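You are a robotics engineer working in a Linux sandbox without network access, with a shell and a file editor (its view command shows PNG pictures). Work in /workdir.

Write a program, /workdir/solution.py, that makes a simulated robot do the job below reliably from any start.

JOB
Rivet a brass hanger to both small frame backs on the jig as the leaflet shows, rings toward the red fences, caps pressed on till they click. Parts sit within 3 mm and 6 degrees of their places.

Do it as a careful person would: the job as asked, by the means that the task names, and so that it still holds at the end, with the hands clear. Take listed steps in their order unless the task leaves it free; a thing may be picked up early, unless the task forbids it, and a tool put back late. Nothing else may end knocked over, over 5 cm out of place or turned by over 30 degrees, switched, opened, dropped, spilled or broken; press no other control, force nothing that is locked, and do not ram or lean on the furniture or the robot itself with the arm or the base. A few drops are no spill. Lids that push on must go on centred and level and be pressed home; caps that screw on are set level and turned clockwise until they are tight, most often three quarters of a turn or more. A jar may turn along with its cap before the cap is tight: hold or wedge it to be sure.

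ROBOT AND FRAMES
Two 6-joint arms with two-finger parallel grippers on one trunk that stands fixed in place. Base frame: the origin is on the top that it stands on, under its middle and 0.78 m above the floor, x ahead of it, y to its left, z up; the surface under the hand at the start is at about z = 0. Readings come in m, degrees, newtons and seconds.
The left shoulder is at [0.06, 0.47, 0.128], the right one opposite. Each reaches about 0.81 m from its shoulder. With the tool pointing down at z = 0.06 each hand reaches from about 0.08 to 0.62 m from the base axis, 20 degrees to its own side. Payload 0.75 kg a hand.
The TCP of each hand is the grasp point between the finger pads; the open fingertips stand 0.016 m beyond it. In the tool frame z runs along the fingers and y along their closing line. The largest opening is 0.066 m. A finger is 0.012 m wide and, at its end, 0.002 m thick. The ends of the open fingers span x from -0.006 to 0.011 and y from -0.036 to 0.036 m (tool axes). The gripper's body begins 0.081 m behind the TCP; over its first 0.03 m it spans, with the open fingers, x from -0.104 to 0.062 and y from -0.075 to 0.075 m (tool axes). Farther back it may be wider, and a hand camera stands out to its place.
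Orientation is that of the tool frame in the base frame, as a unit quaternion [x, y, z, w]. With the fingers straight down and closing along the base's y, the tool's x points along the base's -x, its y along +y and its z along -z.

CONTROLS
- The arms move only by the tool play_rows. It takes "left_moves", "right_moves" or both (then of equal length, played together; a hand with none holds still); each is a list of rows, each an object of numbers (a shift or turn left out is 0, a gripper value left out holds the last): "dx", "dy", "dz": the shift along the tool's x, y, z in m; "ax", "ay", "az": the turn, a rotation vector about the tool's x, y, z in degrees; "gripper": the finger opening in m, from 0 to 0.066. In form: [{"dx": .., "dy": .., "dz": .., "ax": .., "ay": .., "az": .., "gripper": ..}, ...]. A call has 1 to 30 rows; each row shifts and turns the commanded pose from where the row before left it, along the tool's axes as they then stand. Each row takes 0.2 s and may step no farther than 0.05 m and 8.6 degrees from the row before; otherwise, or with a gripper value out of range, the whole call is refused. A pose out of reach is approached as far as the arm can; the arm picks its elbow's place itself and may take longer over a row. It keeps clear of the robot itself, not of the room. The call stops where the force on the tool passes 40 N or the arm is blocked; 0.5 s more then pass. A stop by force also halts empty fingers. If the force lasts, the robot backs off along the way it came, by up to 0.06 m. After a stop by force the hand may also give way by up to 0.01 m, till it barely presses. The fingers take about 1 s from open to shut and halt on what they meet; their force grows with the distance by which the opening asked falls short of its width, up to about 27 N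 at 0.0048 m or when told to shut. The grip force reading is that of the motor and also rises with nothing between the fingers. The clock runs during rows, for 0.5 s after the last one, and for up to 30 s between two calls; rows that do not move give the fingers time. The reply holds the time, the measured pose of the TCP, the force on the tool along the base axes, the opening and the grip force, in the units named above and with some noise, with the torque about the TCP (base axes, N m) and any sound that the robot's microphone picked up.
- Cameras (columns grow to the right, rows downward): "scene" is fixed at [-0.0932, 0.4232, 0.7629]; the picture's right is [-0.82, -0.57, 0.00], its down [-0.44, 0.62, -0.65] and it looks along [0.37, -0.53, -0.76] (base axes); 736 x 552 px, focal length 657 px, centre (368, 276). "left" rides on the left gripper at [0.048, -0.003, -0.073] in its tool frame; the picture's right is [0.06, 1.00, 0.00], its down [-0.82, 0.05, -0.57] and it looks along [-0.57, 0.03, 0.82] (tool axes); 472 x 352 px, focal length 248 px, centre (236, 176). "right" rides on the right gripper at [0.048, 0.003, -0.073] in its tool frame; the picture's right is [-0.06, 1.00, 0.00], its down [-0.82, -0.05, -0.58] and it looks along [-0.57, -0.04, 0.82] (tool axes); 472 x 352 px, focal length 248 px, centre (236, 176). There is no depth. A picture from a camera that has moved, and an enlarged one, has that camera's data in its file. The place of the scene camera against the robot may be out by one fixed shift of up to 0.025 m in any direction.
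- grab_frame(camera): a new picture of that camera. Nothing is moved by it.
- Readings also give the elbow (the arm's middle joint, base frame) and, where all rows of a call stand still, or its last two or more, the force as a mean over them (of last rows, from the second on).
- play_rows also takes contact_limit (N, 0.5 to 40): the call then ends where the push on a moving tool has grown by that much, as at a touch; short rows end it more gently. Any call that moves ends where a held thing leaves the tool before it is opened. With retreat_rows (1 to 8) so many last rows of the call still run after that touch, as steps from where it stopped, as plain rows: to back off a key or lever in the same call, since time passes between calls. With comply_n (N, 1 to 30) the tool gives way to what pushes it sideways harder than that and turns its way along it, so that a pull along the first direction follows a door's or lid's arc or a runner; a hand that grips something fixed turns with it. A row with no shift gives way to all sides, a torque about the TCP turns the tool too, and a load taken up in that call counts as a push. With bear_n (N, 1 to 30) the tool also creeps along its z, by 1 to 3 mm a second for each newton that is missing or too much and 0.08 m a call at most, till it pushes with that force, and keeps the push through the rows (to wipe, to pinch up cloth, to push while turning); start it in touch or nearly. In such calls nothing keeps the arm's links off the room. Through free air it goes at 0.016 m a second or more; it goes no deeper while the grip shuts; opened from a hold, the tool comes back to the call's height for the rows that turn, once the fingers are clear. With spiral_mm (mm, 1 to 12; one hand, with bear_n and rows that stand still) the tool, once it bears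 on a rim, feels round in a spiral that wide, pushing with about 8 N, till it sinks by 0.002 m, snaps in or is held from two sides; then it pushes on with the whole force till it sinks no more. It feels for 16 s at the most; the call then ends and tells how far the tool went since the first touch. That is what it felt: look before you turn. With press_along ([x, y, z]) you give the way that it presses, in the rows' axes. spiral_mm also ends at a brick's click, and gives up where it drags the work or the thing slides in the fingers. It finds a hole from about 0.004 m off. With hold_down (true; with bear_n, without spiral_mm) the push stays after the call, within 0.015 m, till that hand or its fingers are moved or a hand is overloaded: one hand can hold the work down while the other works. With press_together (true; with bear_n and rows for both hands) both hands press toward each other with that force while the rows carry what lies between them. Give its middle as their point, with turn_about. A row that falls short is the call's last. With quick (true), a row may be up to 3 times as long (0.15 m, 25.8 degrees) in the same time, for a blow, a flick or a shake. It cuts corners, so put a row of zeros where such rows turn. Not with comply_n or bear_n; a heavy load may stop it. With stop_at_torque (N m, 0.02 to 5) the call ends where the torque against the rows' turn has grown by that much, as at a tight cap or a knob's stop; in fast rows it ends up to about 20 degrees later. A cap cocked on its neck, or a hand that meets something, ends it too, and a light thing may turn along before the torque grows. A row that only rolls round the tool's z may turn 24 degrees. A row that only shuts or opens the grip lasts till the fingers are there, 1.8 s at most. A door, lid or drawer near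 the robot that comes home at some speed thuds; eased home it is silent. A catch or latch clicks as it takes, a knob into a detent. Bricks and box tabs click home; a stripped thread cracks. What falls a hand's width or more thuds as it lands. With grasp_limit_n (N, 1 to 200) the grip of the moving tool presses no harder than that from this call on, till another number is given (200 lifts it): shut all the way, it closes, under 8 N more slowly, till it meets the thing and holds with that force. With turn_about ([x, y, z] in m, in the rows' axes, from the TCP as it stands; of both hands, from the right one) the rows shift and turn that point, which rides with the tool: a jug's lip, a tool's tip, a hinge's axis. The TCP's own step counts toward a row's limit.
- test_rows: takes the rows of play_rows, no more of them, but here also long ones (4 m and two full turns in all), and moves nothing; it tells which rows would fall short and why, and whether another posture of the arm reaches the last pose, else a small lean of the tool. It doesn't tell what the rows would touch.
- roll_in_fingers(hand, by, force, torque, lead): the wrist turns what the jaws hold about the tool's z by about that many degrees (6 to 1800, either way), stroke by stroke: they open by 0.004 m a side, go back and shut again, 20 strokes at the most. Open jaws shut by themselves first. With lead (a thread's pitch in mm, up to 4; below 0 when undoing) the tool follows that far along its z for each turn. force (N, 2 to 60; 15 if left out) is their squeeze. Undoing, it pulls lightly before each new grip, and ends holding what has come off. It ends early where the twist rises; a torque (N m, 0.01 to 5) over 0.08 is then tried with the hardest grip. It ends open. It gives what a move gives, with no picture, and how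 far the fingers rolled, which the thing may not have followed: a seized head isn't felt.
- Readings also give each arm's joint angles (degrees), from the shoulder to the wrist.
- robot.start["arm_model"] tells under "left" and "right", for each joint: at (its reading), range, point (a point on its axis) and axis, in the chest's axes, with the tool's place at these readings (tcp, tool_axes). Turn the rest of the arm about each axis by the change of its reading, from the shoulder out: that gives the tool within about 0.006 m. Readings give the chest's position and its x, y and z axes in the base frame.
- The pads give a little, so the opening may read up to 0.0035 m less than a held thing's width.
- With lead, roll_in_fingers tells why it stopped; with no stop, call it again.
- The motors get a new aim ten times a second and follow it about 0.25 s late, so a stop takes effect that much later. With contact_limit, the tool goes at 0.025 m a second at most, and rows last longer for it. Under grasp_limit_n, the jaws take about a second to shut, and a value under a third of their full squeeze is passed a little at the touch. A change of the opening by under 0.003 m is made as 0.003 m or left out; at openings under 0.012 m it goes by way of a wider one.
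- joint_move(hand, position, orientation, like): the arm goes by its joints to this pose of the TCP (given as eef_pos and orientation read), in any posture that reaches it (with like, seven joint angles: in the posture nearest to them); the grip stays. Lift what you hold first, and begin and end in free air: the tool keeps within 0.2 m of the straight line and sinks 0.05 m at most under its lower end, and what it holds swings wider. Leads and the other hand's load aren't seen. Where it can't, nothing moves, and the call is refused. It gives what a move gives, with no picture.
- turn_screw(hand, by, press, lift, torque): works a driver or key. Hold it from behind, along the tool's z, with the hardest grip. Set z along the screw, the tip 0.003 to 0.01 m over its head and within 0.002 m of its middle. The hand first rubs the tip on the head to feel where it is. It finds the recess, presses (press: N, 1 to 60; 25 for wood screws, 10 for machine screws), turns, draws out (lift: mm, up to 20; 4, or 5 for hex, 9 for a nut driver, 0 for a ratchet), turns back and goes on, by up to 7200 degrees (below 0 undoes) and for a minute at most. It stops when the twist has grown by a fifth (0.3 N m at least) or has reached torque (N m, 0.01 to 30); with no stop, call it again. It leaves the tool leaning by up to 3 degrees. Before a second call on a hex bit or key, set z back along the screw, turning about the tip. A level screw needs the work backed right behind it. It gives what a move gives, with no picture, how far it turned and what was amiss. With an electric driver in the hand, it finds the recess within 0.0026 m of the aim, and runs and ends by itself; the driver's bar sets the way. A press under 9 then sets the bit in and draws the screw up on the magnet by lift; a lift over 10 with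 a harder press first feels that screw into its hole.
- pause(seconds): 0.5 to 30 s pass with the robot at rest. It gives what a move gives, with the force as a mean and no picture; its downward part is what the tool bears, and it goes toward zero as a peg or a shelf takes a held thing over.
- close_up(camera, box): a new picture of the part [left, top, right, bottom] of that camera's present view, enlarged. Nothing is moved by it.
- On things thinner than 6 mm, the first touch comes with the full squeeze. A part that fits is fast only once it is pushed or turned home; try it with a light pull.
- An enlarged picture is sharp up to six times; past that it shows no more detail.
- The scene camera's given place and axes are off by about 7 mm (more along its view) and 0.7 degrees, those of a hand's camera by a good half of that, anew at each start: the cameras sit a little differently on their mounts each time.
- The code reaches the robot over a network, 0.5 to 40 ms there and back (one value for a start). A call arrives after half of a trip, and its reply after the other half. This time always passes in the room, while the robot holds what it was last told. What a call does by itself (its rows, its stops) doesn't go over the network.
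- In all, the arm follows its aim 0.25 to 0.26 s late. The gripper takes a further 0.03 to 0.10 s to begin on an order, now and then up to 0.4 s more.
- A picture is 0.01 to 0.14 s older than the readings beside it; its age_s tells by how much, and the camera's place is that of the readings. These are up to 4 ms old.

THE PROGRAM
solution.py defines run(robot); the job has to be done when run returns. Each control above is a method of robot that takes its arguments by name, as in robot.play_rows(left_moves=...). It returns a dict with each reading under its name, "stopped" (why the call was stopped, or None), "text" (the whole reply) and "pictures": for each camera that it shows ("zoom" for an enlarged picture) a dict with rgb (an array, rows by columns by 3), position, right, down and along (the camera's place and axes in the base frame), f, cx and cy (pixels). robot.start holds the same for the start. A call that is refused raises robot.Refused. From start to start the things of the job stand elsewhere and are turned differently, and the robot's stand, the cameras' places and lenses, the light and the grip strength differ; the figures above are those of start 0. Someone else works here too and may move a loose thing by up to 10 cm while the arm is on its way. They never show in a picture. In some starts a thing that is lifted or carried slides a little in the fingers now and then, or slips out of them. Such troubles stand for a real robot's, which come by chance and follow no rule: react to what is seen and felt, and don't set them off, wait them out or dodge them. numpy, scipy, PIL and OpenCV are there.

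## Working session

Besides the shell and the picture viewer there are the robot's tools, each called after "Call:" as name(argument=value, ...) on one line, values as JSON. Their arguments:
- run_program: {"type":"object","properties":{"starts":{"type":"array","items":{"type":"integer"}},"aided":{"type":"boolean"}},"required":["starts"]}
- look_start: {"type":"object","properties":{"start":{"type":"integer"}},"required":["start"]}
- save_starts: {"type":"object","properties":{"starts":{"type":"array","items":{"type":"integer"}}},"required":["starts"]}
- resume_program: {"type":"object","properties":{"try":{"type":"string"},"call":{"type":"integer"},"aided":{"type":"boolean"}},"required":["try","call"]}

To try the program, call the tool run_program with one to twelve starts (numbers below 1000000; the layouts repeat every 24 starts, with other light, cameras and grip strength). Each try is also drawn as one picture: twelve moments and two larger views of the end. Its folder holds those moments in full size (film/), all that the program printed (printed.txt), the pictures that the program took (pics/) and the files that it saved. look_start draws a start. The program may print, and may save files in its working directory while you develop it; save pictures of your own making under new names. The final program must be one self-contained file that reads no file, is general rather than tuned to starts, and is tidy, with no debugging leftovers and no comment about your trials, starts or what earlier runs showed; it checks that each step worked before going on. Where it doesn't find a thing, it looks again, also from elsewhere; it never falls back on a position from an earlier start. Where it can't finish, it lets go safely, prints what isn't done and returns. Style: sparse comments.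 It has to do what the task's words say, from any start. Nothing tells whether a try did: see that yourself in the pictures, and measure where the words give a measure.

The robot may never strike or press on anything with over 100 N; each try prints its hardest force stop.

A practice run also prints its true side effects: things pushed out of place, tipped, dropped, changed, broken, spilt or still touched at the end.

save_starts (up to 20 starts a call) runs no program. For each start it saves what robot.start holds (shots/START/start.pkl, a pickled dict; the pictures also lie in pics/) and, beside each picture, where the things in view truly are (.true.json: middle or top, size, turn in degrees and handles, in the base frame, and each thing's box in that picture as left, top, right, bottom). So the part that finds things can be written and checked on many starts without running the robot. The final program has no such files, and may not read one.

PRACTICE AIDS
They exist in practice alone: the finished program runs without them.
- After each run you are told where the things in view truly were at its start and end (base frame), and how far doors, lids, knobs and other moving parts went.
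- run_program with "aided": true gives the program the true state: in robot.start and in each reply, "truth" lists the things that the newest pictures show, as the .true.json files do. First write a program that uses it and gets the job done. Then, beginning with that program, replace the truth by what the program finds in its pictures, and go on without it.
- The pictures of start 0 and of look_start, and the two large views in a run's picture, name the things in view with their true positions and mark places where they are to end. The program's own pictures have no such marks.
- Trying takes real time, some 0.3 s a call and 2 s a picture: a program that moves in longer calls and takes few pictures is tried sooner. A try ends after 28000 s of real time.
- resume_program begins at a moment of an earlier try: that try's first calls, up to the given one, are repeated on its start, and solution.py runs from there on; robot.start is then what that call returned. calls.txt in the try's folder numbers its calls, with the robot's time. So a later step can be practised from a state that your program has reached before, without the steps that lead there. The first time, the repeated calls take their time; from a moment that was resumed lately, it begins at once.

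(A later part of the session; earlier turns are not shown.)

Call:
run_program(starts=[200,201,202,203,204,205,206,207,208,209,210,211])

```text
start 200: the program ran to its end; ended at 1046 s after 598 calls; force stops 0; side effects: none; picture: runs/027_start200/film.png
truly, at the start (base frame, m): press rivet middle [0.149, 0.204, 0.019], turned 95.0 degrees; small frame back middle [0.285, 0.145, 0.05], turned -90.0 degrees; brass hanger middle [0.284, 0.242, 0.027], turned -90.0 degrees; press rivet middle [0.151, -0.068, 0.019], turned 25.0 degrees; small frame back middle [0.285, -0.265, 0.05], turned 90.0 degrees; brass hanger middle [0.283, -0.362, 0.027], turned -90.0 degrees; rivet cap middle [0.434, 0.151, 0.005], turned 130.0 degrees; rivet cap middle [0.402, -0.327, 0.017], turned -118.0 degrees; riveting jig middle [0.285, -0.06, 0.035], turned -90.0 degrees; riveting board middle [0.285, -0.06, 0.024], turned -90.0 degrees; riveting leaflet middle [0.54, -0.16, 0.133], turned -90.0 degrees; rubber stamp middle [0.21, 0.34, 0.039], turned -75.0 degrees; tile shard middle [0.512, 0.117, -0.004], turned -90.0 degrees; mortar crumb middle [0.437, 0.209, -0.004], turned -90.0 degrees; tile shard middle [0.391, 0.403, -0.004], turned -90.0 degrees; ink pad middle [0.24, 0.49, 0.008], turned -90.0 degrees
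truly, at the end (base frame, m): small frame back middle [0.285, 0.004, 0.05], turned -89.0 degrees; brass hanger middle [0.342, 0.005, 0.054], turned -91.0 degrees; small frame back middle [0.284, -0.123, 0.05], turned -90.0 degrees; brass hanger middle [0.341, -0.124, 0.054], turned -89.0 degrees; rivet cap middle [0.325, 0.005, 0.058], turned -110.0 degrees; rivet cap middle [0.324, -0.124, 0.058], turned -120.0 degrees; rubber stamp middle [0.21, 0.34, 0.039], turned -75.0 degrees; tile shard middle [0.391, 0.403, -0.004], turned -90.0 degrees; wooden caddy middle [0.48, -0.523, 0.033], turned -66.0 degrees; picture hanger ring middle [0.506, -0.457, 0.02], turned to 26.2 degrees (shut 0.0, open 100.0); picture hanger middle [0.519, -0.46, 0.017], turned -90.0 degrees; wire spool middle [0.459, -0.592, 0.015], turned -70.0 degrees; picture hanger middle [0.525, -0.48, 0.01], turned -138.0 degrees; wood offcut middle [0.501, -0.564, 0.014], turned -78.0 degrees; pencil stub middle [0.537, -0.582, 0.01], turned 119.0 degrees; riveting leaflet middle [0.54, -0.16, 0.133], turned -90.0 degrees
truly, parts that move: picture hanger ring turns from 0 (shut) to 100 (open) degrees: 26.2 at the start, 26.2 to 26.2 on the way, 26.2 at the end
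the rivet is no longer where it was

start 201: the program ran to its end; ended at 986 s after 521 calls; force stops 0; side effects: none; picture: runs/027_start201/film.png
truly, at the start (base frame, m): press rivet middle [0.372, 0.306, 0.005], turned 63.0 degrees; small frame back middle [0.335, 0.145, 0.05], turned -90.0 degrees; brass hanger middle [0.334, 0.242, 0.027], turned -90.0 degrees; press rivet middle [0.283, -0.432, 0.007], turned 12.0 degrees; small frame back middle [0.335, -0.265, 0.05], turned 90.0 degrees; brass hanger middle [0.334, -0.362, 0.027], turned -90.0 degrees; rivet cap middle [0.456, 0.198, 0.017], turned -79.0 degrees; rivet cap middle [0.467, -0.282, 0.017], turned -5.0 degrees; riveting jig middle [0.335, -0.06, 0.035], turned -90.0 degrees; riveting board middle [0.335, -0.06, 0.024], turned -90.0 degrees; rubber stamp middle [0.26, 0.34, 0.039], turned -75.0 degrees; mortar crumb middle [0.487, 0.209, -0.004], turned -90.0 degrees; riveting leaflet middle [0.59, -0.16, 0.133], turned -90.0 degrees; tile shard middle [0.441, 0.403, -0.004], turned -90.0 degrees; mortar lump middle [0.495, 0.409, -0.002], turned -90.0 degrees; tile shard middle [0.562, 0.118, -0.004], turned -90.0 degrees
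truly, at the end (base frame, m): small frame back middle [0.334, 0.004, 0.05], turned -89.0 degrees; brass hanger middle [0.39, 0.006, 0.054], turned -89.0 degrees; small frame back middle [0.334, -0.123, 0.05], turned -90.0 degrees; brass hanger middle [0.391, -0.123, 0.054], turned -90.0 degrees; rivet cap middle [0.374, 0.005, 0.058], turned -84.0 degrees; rivet cap middle [0.375, -0.123, 0.058], turned -110.0 degrees; rubber stamp middle [0.26, 0.34, 0.039], turned -75.0 degrees; ink pad middle [0.29, 0.49, 0.008], turned -90.0 degrees; tile shard middle [0.441, 0.403, -0.004], turned -90.0 degrees; mortar lump middle [0.447, 0.474, 0.004], turned -90.0 degrees; mortar lump middle [0.495, 0.409, -0.002], turned -90.0 degrees; wooden caddy middle [0.53, -0.523, 0.033], turned -65.0 degrees; picture hanger middle [0.55, -0.447, 0.013], turned 147.0 degrees; wire spool middle [0.509, -0.591, 0.015], turned -70.0 degrees; picture hanger middle [0.569, -0.459, 0.017], turned -90.0 degrees; nail punch middle [0.553, -0.529, 0.012], turned 26.0 degrees

start 202: the program ran to its end; ended at 770 s after 451 calls; force stops 0; side effects: none; picture: runs/027_start202/film.png
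truly, at the start (base frame, m): press rivet middle [0.343, 0.24, 0.019], turned -6.0 degrees; small frame back middle [0.285, 0.145, 0.05], turned -90.0 degrees; brass hanger middle [0.284, 0.242, 0.027], turned -90.0 degrees; press rivet middle [0.146, -0.091, 0.019], turned 131.0 degrees; small frame back middle [0.285, -0.265, 0.05], turned 90.0 degrees; brass hanger middle [0.283, -0.362, 0.027], turned -90.0 degrees; rivet cap middle [0.382, 0.206, 0.017], turned 50.0 degrees; rivet cap middle [0.37, -0.362, 0.017], turned -90.0 degrees; riveting jig middle [0.285, -0.06, 0.035], turned -90.0 degrees; riveting board middle [0.285, -0.06, 0.024], turned -90.0 degrees; riveting leaflet middle [0.54, -0.16, 0.133], turned -90.0 degrees; rubber stamp middle [0.21, 0.34, 0.039], turned -75.0 degrees; mortar crumb middle [0.437, 0.209, -0.004], turned -90.0 degrees; tile shard middle [0.391, 0.403, -0.004], turned -90.0 degrees; mortar lump middle [0.397, 0.474, 0.004], turned -90.0 degrees; tile shard middle [0.512, 0.117, -0.004], turned -90.0 degrees
truly, at the end (base frame, m): small frame back middle [0.284, 0.003, 0.05], turned -90.0 degrees; brass hanger middle [0.341, 0.004, 0.054], turned -91.0 degrees; small frame back middle [0.285, -0.124, 0.05], turned -89.0 degrees; brass hanger middle [0.342, -0.125, 0.054], turned -91.0 degrees; rivet cap middle [0.324, 0.004, 0.058], turned 39.0 degrees; rivet cap middle [0.326, -0.124, 0.058], turned -45.0 degrees; rubber stamp middle [0.21, 0.34, 0.039], turned -75.0 degrees; tile shard middle [0.391, 0.403, -0.004], turned -90.0 degrees; wooden caddy middle [0.48, -0.523, 0.033], turned -66.0 degrees; picture hanger middle [0.519, -0.46, 0.017], turned -90.0 degrees; picture hanger middle [0.525, -0.48, 0.01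], turned -138.0 degrees; mortar crumb middle [0.437, 0.209, -0.004], turned -90.0 degrees; wood offcut middle [0.501, -0.564, 0.014], turned -78.0 degrees; pencil stub middle [0.537, -0.582, 0.01], turned 119.0 degrees; riveting leaflet middle [0.54, -0.16, 0.133], turned -90.0 degrees; riveting jig middle [0.285, -0.06, 0.035], turned -90.0 degrees

start 203: the program ran to its end; ended at 1060 s after 550 calls; force stops 0; side effects: none; picture: runs/027_start203/film.png
truly, at the start (base frame, m): press rivet middle [0.154, 0.317, 0.005], turned 0.0 degrees; small frame back middle [0.285, 0.145, 0.05], turned -90.0 degrees; brass hanger middle [0.284, 0.242, 0.027], turned -90.0 degrees; press rivet middle [0.186, -0.269, 0.019], turned 96.0 degrees; small frame back middle [0.285, -0.265, 0.05], turned 90.0 degrees; brass hanger middle [0.283, -0.362, 0.027], turned -90.0 degrees; rivet cap middle [0.44, 0.263, -0.002], turned 116.0 degrees; rivet cap middle [0.351, -0.204, 0.017], turned -102.0 degrees; riveting jig middle [0.285, -0.06, 0.035], turned -90.0 degrees; riveting board middle [0.285, -0.06, 0.024], turned -90.0 degrees; mortar crumb middle [0.437, 0.209, -0.004], turned -90.0 degrees; rubber stamp middle [0.21, 0.34, 0.039], turned -75.0 degrees; tile shard middle [0.391, 0.403, -0.004], turned -90.0 degrees; mortar lump middle [0.445, 0.409, -0.002], turned -90.0 degrees; tile shard middle [0.512, 0.117, -0.004], turned -90.0 degrees; riveting leaflet middle [0.54, -0.16, 0.133], turned -90.0 degrees
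truly, at the end (base frame, m): small frame back middle [0.285, 0.003, 0.05], turned -90.0 degrees; brass hanger middle [0.341, 0.004, 0.054], turned -90.0 degrees; small frame back middle [0.286, -0.122, 0.05], turned -91.0 degrees; brass hanger middle [0.342, -0.124, 0.054], turned -92.0 degrees; rivet cap middle [0.325, 0.004, 0.058], turned 6.0 degrees; rivet cap middle [0.325, -0.123, 0.058], turned -135.0 degrees; rubber stamp middle [0.21, 0.34, 0.039], turned -75.0 degrees; ink pad middle [0.24, 0.49, 0.008], turned -90.0 degrees; tile shard middle [0.391, 0.403, -0.004], turned -90.0 degrees; mortar lump middle [0.397, 0.474, 0.004], turned -90.0 degrees; split rivet middle [0.414, -0.516, 0.014], turned -159.0 degrees; wooden caddy middle [0.48, -0.523, 0.033], turned -66.0 degrees; picture hanger middle [0.519, -0.46, 0.017], turned -90.0 degrees; wire spool middle [0.459, -0.592, 0.015], turned -70.0 degrees; picture hanger middle [0.525, -0.48, 0.01], turned -138.0 degrees; wood offcut middle [0.501, -0.564, 0.014], turned -78.0 degrees
the rivet is no longer where it was

start 204: the program ran to its end; ended at 834 s after 448 calls; force stops 0; side effects: none; picture: runs/027_start204/film.png
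truly, at the start (base frame, m): press rivet middle [0.201, 0.294, 0.007], turned 159.0 degrees; small frame back middle [0.335, 0.145, 0.05], turned -90.0 degrees; brass hanger middle [0.334, 0.242, 0.027], turned -90.0 degrees; press rivet middle [0.244, -0.411, 0.007], turned 113.0 degrees; small frame back middle [0.335, -0.265, 0.05], turned 90.0 degrees; brass hanger middle [0.333, -0.362, 0.027], turned -90.0 degrees; rivet cap middle [0.471, 0.098, 0.017], turned -10.0 degrees; rivet cap middle [0.47, -0.124, 0.017], turned -69.0 degrees; riveting jig middle [0.335, -0.06, 0.035], turned -90.0 degrees; riveting board middle [0.335, -0.06, 0.024], turned -90.0 degrees; riveting leaflet middle [0.59, -0.16, 0.133], turned -90.0 degrees; rubber stamp middle [0.26, 0.34, 0.039], turned -75.0 degrees; mortar crumb middle [0.487, 0.209, -0.004], turned -90.0 degrees; tile shard middle [0.562, 0.117, -0.004], turned -90.0 degrees; tile shard middle [0.441, 0.403, -0.004], turned -90.0 degrees; ink pad middle [0.29, 0.49, 0.008], turned -90.0 degrees
truly, at the end (base frame, m): small frame back middle [0.334, 0.003, 0.05], turned -89.0 degrees; brass hanger middle [0.392, 0.004, 0.054], turned -90.0 degrees; small frame back middle [0.335, -0.124, 0.05], turned -91.0 degrees; brass hanger middle [0.391, -0.125, 0.054], turned -92.0 degrees; rivet cap middle [0.375, 0.004, 0.058], turned -26.0 degrees; rivet cap middle [0.375, -0.125, 0.058], turned 157.0 degrees; rubber stamp middle [0.26, 0.34, 0.039], turned -75.0 degrees; ink pad middle [0.29, 0.49, 0.008], turned -90.0 degrees; tile shard middle [0.441, 0.403, -0.004], turned -90.0 degrees; mortar lump middle [0.447, 0.474, 0.004], turned -90.0 degrees; mortar lump middle [0.495, 0.409, -0.002], turned -90.0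 degrees; wooden caddy middle [0.53, -0.523, 0.033], turned -66.0 degrees; picture hanger middle [0.55, -0.486, 0.014], turned 161.0 degrees; wire spool middle [0.509, -0.592, 0.015], turned -70.0 degrees; picture hanger middle [0.569, -0.46, 0.017], turned -90.0 degrees; mortar crumb middle [0.487, 0.209, -0.004], turned -90.0 degrees

start 205: the program ran to its end; ended at 1256 s after 769 calls; force stops 0; side effects: none; picture: runs/027_start205/film.png
truly, at the start (base frame, m): press rivet middle [0.261, 0.318, 0.007], turned -113.0 degrees; small frame back middle [0.285, 0.145, 0.05], turned -90.0 degrees; brass hanger middle [0.284, 0.242, 0.027], turned -90.0 degrees; small frame back middle [0.285, -0.265, 0.05], turned 90.0 degrees; rivet cap middle [0.424, 0.104, 0.017], turned -1.0 degrees; rivet cap middle [0.412, -0.318, 0.017], turned 0.0 degrees; riveting jig middle [0.285, -0.06, 0.035], turned -90.0 degrees; riveting board middle [0.285, -0.06, 0.024], turned -90.0 degrees; mortar crumb middle [0.437, 0.209, -0.004], turned -90.0 degrees; rubber stamp middle [0.21, 0.34, 0.039], turned -75.0 degrees; tile shard middle [0.391, 0.403, -0.004], turned -90.0 degrees; tile shard middle [0.512, 0.117, -0.004], turned -90.0 degrees; mortar lump middle [0.445, 0.409, -0.002], turned -90.0 degrees; riveting leaflet middle [0.54, -0.16, 0.133], turned -90.0 degrees; mortar lump middle [0.397, 0.474, 0.004], turned -90.0 degrees; mortar lump middle [0.538, 0.439, 0.011], turned -90.0 degrees
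truly, at the end (base frame, m): small frame back middle [0.285, 0.003, 0.05], turned -91.0 degrees; brass hanger middle [0.341, 0.003, 0.054], turned -91.0 degrees; small frame back middle [0.284, -0.123, 0.05], turned -89.0 degrees; brass hanger middle [0.342, -0.123, 0.054], turned -90.0 degrees; rivet cap middle [0.324, 0.004, 0.058], turned -3.0 degrees; rivet cap middle [0.325, -0.123, 0.058], turned -83.0 degrees; rubber stamp middle [0.21, 0.34, 0.039], turned -75.0 degrees; ink pad middle [0.24, 0.49, 0.008], turned -90.0 degrees; tile shard middle [0.391, 0.403, -0.004], turned -90.0 degrees; mortar lump middle [0.397, 0.474, 0.004], turned -90.0 degrees; mortar lump middle [0.445, 0.409, -0.002], turned -90.0 degrees; wooden caddy middle [0.48, -0.523, 0.033], turned -66.0 degrees; picture hanger middle [0.519, -0.46, 0.017], turned -90.0 degrees; picture hanger middle [0.525, -0.48, 0.01], turned -138.0 degrees; mortar lump middle [0.538, 0.439, 0.011], turned -90.0 degrees; wood offcut middle [0.501, -0.564, 0.014], turned -78.0 degrees
the rivet is no longer where it was

start 206: the program ran to its end; ended at 805 s after 448 calls; force stops 0; side effects: none; picture: runs/027_start206/film.png
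truly, at the start (base frame, m): press rivet middle [0.225, 0.216, 0.019], turned 89.0 degrees; small frame back middle [0.285, 0.145, 0.05], turned -90.0 degrees; brass hanger middle [0.284, 0.242, 0.027], turned -90.0 degrees; press rivet middle [0.167, -0.244, 0.019], turned -32.0 degrees; small frame back middle [0.285, -0.265, 0.05], turned 90.0 degrees; brass hanger middle [0.283, -0.362, 0.027], turned -90.0 degrees; rivet cap middle [0.41, 0.09, 0.017], turned -123.0 degrees; rivet cap middle [0.347, -0.207, 0.017], turned -144.0 degrees; riveting jig middle [0.285, -0.06, 0.035], turned -90.0 degrees; riveting board middle [0.285, -0.06, 0.024], turned -90.0 degrees; mortar crumb middle [0.437, 0.209, -0.004], turned -90.0 degrees; riveting leaflet middle [0.54, -0.16, 0.133], turned -90.0 degrees; rubber stamp middle [0.21, 0.34, 0.039], turned -75.0 degrees; tile shard middle [0.391, 0.403, -0.004], turned -90.0 degrees; mortar lump middle [0.445, 0.409, -0.002], turned -90.0 degrees; tile shard middle [0.512, 0.117, -0.004], turned -90.0 degrees
truly, at the end (base frame, m): small frame back middle [0.284, 0.003, 0.05], turned -89.0 degrees; brass hanger middle [0.341, 0.004, 0.054], turned -90.0 degrees; small frame back middle [0.285, -0.123, 0.05], turned -91.0 degrees; brass hanger middle [0.342, -0.124, 0.054], turned -90.0 degrees; rivet cap middle [0.324, 0.004, 0.058], turned -108.0 degrees; rivet cap middle [0.326, -0.124, 0.058], turned -172.0 degrees; rubber stamp middle [0.21, 0.34, 0.039], turned -75.0 degrees; tile shard middle [0.391, 0.403, -0.004], turned -90.0 degrees; wooden caddy middle [0.48, -0.523, 0.033], turned -66.0 degrees; picture hanger middle [0.519, -0.46, 0.017], turned -90.0 degrees; mortar crumb middle [0.437, 0.209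, -0.004], turned -90.0 degrees; picture hanger middle [0.525, -0.48, 0.01], turned -138.0 degrees; wood offcut middle [0.501, -0.564, 0.014], turned -78.0 degrees; riveting jig middle [0.285, -0.06, 0.035], turned -90.0 degrees; riveting leaflet middle [0.54, -0.16, 0.133], turned -90.0 degrees; pencil stub middle [0.537, -0.582, 0.01], turned 119.0 degrees

start 207: the program ran to its end; ended at 800 s after 457 calls; force stops 0; side effects: none; picture: runs/027_start207/film.png
truly, at the start (base frame, m): press rivet middle [0.17, 0.219, 0.019], turned -143.0 degrees; small frame back middle [0.285, 0.145, 0.05], turned -90.0 degrees; brass hanger middle [0.284, 0.242, 0.027], turned -90.0 degrees; press rivet middle [0.256, -0.201, 0.019], turned -166.0 degrees; small frame back middle [0.285, -0.265, 0.05], turned 90.0 degrees; brass hanger middle [0.283, -0.362, 0.027], turned -90.0 degrees; rivet cap middle [0.416, -0.367, 0.017], turned -156.0 degrees; riveting jig middle [0.285, -0.06, 0.035], turned -90.0 degrees; riveting board middle [0.285, -0.06, 0.024], turned -90.0 degrees; tile shard middle [0.391, 0.403, -0.004], turned -90.0 degrees; mortar lump middle [0.445, 0.409, -0.002], turned -90.0 degrees; mortar lump middle [0.397, 0.474, 0.004], turned -90.0 degrees; mortar lump middle [0.538, 0.439, 0.011], turned -90.0 degrees; rubber stamp middle [0.21, 0.34, 0.039], turned -75.0 degrees; mortar crumb middle [0.437, 0.209, -0.004], turned -90.0 degrees; mortar crumb middle [0.476, 0.502, -0.005], turned -90.0 degrees
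truly, at the end (base frame, m): small frame back middle [0.285, 0.003, 0.05], turned -90.0 degrees; brass hanger middle [0.342, 0.003, 0.054], turned -90.0 degrees; small frame back middle [0.284, -0.124, 0.05], turned -90.0 degrees; brass hanger middle [0.341, -0.123, 0.054], turned -86.0 degrees; rivet cap middle [0.325, 0.004, 0.058], turned -170.0 degrees; rivet cap middle [0.324, -0.124, 0.058], turned -66.0 degrees; rubber stamp middle [0.21, 0.34, 0.039], turned -75.0 degrees; ink pad middle [0.24, 0.49, 0.008], turned -90.0 degrees; tile shard middle [0.391, 0.403, -0.004], turned -90.0 degrees; split rivet middle [0.4, -0.492, 0.015], turned 66.0 degrees; split rivet middle [0.407, -0.475, 0.012], turned -97.0 degrees; mortar lump middle [0.397, 0.474, 0.004], turned -90.0 degrees; split rivet middle [0.418, -0.485, 0.012], turned -136.0 degrees; split rivet middle [0.422, -0.497, 0.014], turned 159.0 degrees; mortar lump middle [0.445, 0.409, -0.002], turned -90.0 degrees; wooden caddy middle [0.48, -0.523, 0.033], turned -66.0 degrees
truly, parts that move: picture hanger ring turns from 0 (shut) to 100 (open) degrees: 26.2 at the start, 26.2 to 26.2 on the way, 26.2 at the end; picture hanger ring turns from 0 (shut) to 100 (open) degrees: 29.6 at the start, 29.6 to 29.6 on the way, 29.6 at the end; picture hanger ring turns from 0 (shut) to 100 (open) degrees: 26.2 at the start, 26.2 to 26.2 on the way, 26.2 at the end

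start 208: the program ran to its end; ended at 783 s after 433 calls; force stops 0; side effects: none; picture: runs/027_start208/film.png
truly, at the start (base frame, m): press rivet middle [0.18, 0.088, 0.019], turned -2.0 degrees; small frame back middle [0.285, 0.145, 0.05], turned -90.0 degrees; brass hanger middle [0.284, 0.242, 0.027], turned -90.0 degrees; press rivet middle [0.19, -0.45, 0.007], turned 8.0 degrees; small frame back middle [0.285, -0.265, 0.05], turned 90.0 degrees; brass hanger middle [0.283, -0.362, 0.027], turned -90.0 degrees; rivet cap middle [0.383, 0.187, 0.017], turned 135.0 degrees; rivet cap middle [0.409, -0.25, 0.017], turned 175.0 degrees; riveting jig middle [0.285, -0.06, 0.035], turned -90.0 degrees; riveting board middle [0.285, -0.06, 0.024], turned -90.0 degrees; mortar crumb middle [0.437, 0.209, -0.004], turned -90.0 degrees; riveting leaflet middle [0.54, -0.16, 0.133], turned -90.0 degrees; rubber stamp middle [0.21, 0.34, 0.039], turned -75.0 degrees; tile shard middle [0.512, 0.117, -0.004], turned -90.0 degrees; tile shard middle [0.391, 0.403, -0.004], turned -90.0 degrees; mortar lump middle [0.445, 0.409, -0.002], turned -90.0 degrees
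truly, at the end (base frame, m): small frame back middle [0.284, 0.003, 0.05], turned -90.0 degrees; brass hanger middle [0.341, 0.004, 0.054], turned -90.0 degrees; small frame back middle [0.285, -0.123, 0.05], turned -90.0 degrees; brass hanger middle [0.341, -0.124, 0.054], turned -91.0 degrees; rivet cap middle [0.324, 0.004, 0.058], turned 105.0 degrees; rivet cap middle [0.324, -0.124, 0.058], turned 144.0 degrees; rubber stamp middle [0.21, 0.34, 0.039], turned -75.0 degrees; tile shard middle [0.391, 0.403, -0.004], turned -90.0 degrees; wooden caddy middle [0.48, -0.523, 0.033], turned -66.0 degrees; picture hanger middle [0.519, -0.46, 0.017], turned -90.0 degrees; picture hanger middle [0.525, -0.48, 0.01], turned -138.0 degrees; mortar crumb middle [0.437, 0.209, -0.004], turned -90.0 degrees; wood offcut middle [0.501, -0.564, 0.014], turned -78.0 degrees; pencil stub middle [0.537, -0.582, 0.01], turned 119.0 degrees; riveting leaflet middle [0.54, -0.16, 0.133], turned -90.0 degrees; riveting jig middle [0.285, -0.06, 0.035], turned -90.0 degrees

start 209: the program ran to its end; ended at 1103 s after 662 calls; force stops 0; side effects: none; picture: runs/027_start209/film.png
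truly, at the start (base frame, m): press rivet middle [0.118, 0.06, 0.005], turned 4.0 degrees; small frame back middle [0.285, 0.145, 0.05], turned -90.0 degrees; brass hanger middle [0.284, 0.242, 0.027], turned -90.0 degrees; press rivet middle [0.173, -0.331, 0.019], turned -54.0 degrees; small frame back middle [0.285, -0.265, 0.05], turned 90.0 degrees; brass hanger middle [0.283, -0.362, 0.027], turned -90.0 degrees; rivet cap middle [0.357, 0.083, 0.017], turned 58.0 degrees; riveting jig middle [0.285, -0.06, 0.035], turned -90.0 degrees; riveting board middle [0.285, -0.06, 0.024], turned -90.0 degrees; riveting leaflet middle [0.54, -0.16, 0.133], turned -90.0 degrees; mortar crumb middle [0.437, 0.209, -0.004], turned -90.0 degrees; tile shard middle [0.391, 0.403, -0.004], turned -90.0 degrees; tile shard middle [0.512, 0.117, -0.004], turned -90.0 degrees; mortar lump middle [0.445, 0.409, -0.002], turned -90.0 degrees; mortar lump middle [0.397, 0.474, 0.004], turned -90.0 degrees; ink pad middle [0.24, 0.49, 0.008], turned -90.0 degrees
truly, at the end (base frame, m): small frame back middle [0.284, 0.003, 0.05], turned -89.0 degrees; brass hanger middle [0.341, 0.004, 0.054], turned -89.0 degrees; small frame back middle [0.285, -0.123, 0.05], turned -91.0 degrees; brass hanger middle [0.342, -0.124, 0.054], turned -90.0 degrees; rivet cap middle [0.325, 0.004, 0.058], turned 26.0 degrees; rivet cap middle [0.325, -0.124, 0.058], turned 50.0 degrees; tile shard middle [0.391, 0.403, -0.004], turned -90.0 degrees; wooden caddy middle [0.48, -0.523, 0.033], turned -66.0 degrees; picture hanger middle [0.519, -0.46, 0.017], turned -90.0 degrees; wire spool middle [0.459, -0.592, 0.015], turned -70.0 degrees; mortar crumb middle [0.437, 0.209, -0.004],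 turned -90.0 degrees; wood offcut middle [0.501, -0.564, 0.014], turned -78.0 degrees; pencil stub middle [0.537, -0.582, 0.01], turned 119.0 degrees; riveting leaflet middle [0.54, -0.16, 0.133], turned -90.0 degrees; riveting jig middle [0.285, -0.06, 0.035], turned -90.0 degrees; riveting board middle [0.285, -0.06, 0.024], turned -90.0 degrees

start 210: the program ran to its end; ended at 963 s after 506 calls; force stops 0; side effects: none; picture: runs/027_start210/film.png
truly, at the start (base frame, m): press rivet middle [0.165, 0.201, 0.019], turned 94.0 degrees; small frame back middle [0.285, 0.145, 0.05], turned -90.0 degrees; brass hanger middle [0.284, 0.242, 0.027], turned -90.0 degrees; small frame back middle [0.285, -0.265, 0.05], turned 90.0 degrees; brass hanger middle [0.283, -0.362, 0.027], turned -90.0 degrees; rivet cap middle [0.392, 0.088, 0.017], turned -177.0 degrees; rivet cap middle [0.413, -0.205, 0.017], turned 130.0 degrees; riveting jig middle [0.285, -0.06, 0.035], turned -90.0 degrees; riveting board middle [0.285, -0.06, 0.024], turned -90.0 degrees; mortar crumb middle [0.437, 0.209, -0.004], turned -90.0 degrees; rubber stamp middle [0.21, 0.34, 0.039], turned -75.0 degrees; riveting leaflet middle [0.54, -0.16, 0.133], turned -90.0 degrees; tile shard middle [0.512, 0.117, -0.004], turned -90.0 degrees; tile shard middle [0.391, 0.403, -0.004], turned -90.0 degrees; mortar lump middle [0.397, 0.474, 0.004], turned -90.0 degrees; ink pad middle [0.24, 0.49, 0.008], turned -90.0 degrees
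truly, at the end (base frame, m): small frame back middle [0.284, 0.004, 0.05], turned -89.0 degrees; brass hanger middle [0.341, 0.004, 0.054], turned -90.0 degrees; small frame back middle [0.284, -0.122, 0.05], turned -90.0 degrees; brass hanger middle [0.341, -0.124, 0.054], turned -91.0 degrees; rivet cap middle [0.324, 0.004, 0.058], turned -169.0 degrees; rivet cap middle [0.325, -0.123, 0.058], turned 53.0 degrees; rubber stamp middle [0.21, 0.34, 0.039], turned -75.0 degrees; wooden caddy middle [0.48, -0.523, 0.033], turned -66.0 degrees; picture hanger middle [0.519, -0.46, 0.017], turned -90.0 degrees; picture hanger middle [0.525, -0.48, 0.01], turned -138.0 degrees; wood offcut middle [0.501, -0.564, 0.014], turned -78.0 degrees; pencil stub middle [0.537, -0.582, 0.01], turned 119.0 degrees; riveting leaflet middle [0.54, -0.16, 0.133], turned -90.0 degrees; riveting jig middle [0.285, -0.06, 0.035], turned -90.0 degrees; riveting board middle [0.285, -0.06, 0.024], turned -90.0 degrees; picture hanger middle [0.624, -0.425, 0.002], turned -157.0 degrees

start 211: the program ran to its end; ended at 891 s after 499 calls; force stops 0; side effects: none; picture: runs/027_start211/film.png
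truly, at the start (base frame, m): press rivet middle [0.217, 0.227, 0.019], turned -108.0 degrees; small frame back middle [0.335, 0.145, 0.05], turned -90.0 degrees; brass hanger middle [0.334, 0.242, 0.027], turned -90.0 degrees; press rivet middle [0.319, -0.437, 0.007], turned 124.0 degrees; small frame back middle [0.335, -0.265, 0.05], turned 90.0 degrees; brass hanger middle [0.333, -0.362, 0.027], turned -90.0 degrees; rivet cap middle [0.466, 0.195, 0.017], turned -119.0 degrees; rivet cap middle [0.464, -0.174, 0.017], turned -138.0 degrees; riveting jig middle [0.335, -0.06, 0.035], turned -90.0 degrees; riveting board middle [0.335, -0.06, 0.024], turned -90.0 degrees; riveting leaflet middle [0.59, -0.16, 0.133], turned -90.0 degrees; rubber stamp middle [0.26, 0.34, 0.039], turned -75.0 degrees; mortar crumb middle [0.487, 0.209, -0.004], turned -90.0 degrees; tile shard middle [0.441, 0.403, -0.004], turned -90.0 degrees; tile shard middle [0.562, 0.117, -0.004], turned -90.0 degrees; ink pad middle [0.29, 0.49, 0.008], turned -90.0 degrees
truly, at the end (base frame, m): small frame back middle [0.334, 0.006, 0.05], turned -90.0 degrees; brass hanger middle [0.39, 0.006, 0.054], turned -87.0 degrees; small frame back middle [0.334, -0.123, 0.05], turned -90.0 degrees; brass hanger middle [0.39, -0.123, 0.054], turned -89.0 degrees; rivet cap middle [0.374, 0.005, 0.058], turned 90.0 degrees; rivet cap middle [0.374, -0.123, 0.058], turned 86.0 degrees; rubber stamp middle [0.26, 0.34, 0.039], turned -75.0 degrees; wooden caddy middle [0.53, -0.523, 0.033], turned -66.0 degrees; wire spool middle [0.509, -0.592, 0.015], turned -70.0 degrees; wood offcut middle [0.551, -0.564, 0.014], turned -78.0 degrees; riveting jig middle [0.334, -0.059, 0.035], turned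 -90.0 degrees; riveting board middle [0.335, -0.06, 0.024], turned -90.0 degrees; pencil stub middle [0.587, -0.582, 0.01], turned 119.0 degrees; riveting leaflet middle [0.59, -0.16, 0.133], turned -90.0 degrees
```

```bash
cd /workdir; ls runs/027_start200 runs/027_start200/film; head -5 runs/027_start200/calls.txt | cut -c1-200; grep -c . runs/027_start200/calls.txt; cat runs/027_start200/printed.txt | head; for s in 200 203 205; do echo "== $s"; ls runs/027_start$s/pics | wc -l; grep -n -i "moved\|someone\|snap\|thud" runs/027_start$s/calls.txt | head -5 | cut -c1-200; done
```

```text
runs/027_start200:
calls.txt
film
film.png
pics
printed.txt
solution.py

runs/027_start200/film:
00_0s.png
01_40s.png
02_86s.png
03_115s.png
04_167s.png
05_241s.png
06_343s.png
07_481s.png
08_672s.png
09_790s.png
10_924s.png
11_1046s.png
1 3.1 s play_rows
2 5.3 s play_rows
3 5.3 s grab_frame
4 5.8 s grab_frame
5 5.9 s test_rows
598
the rivet is no longer where it was
== 200
390
== 203
306
== 205
650
```

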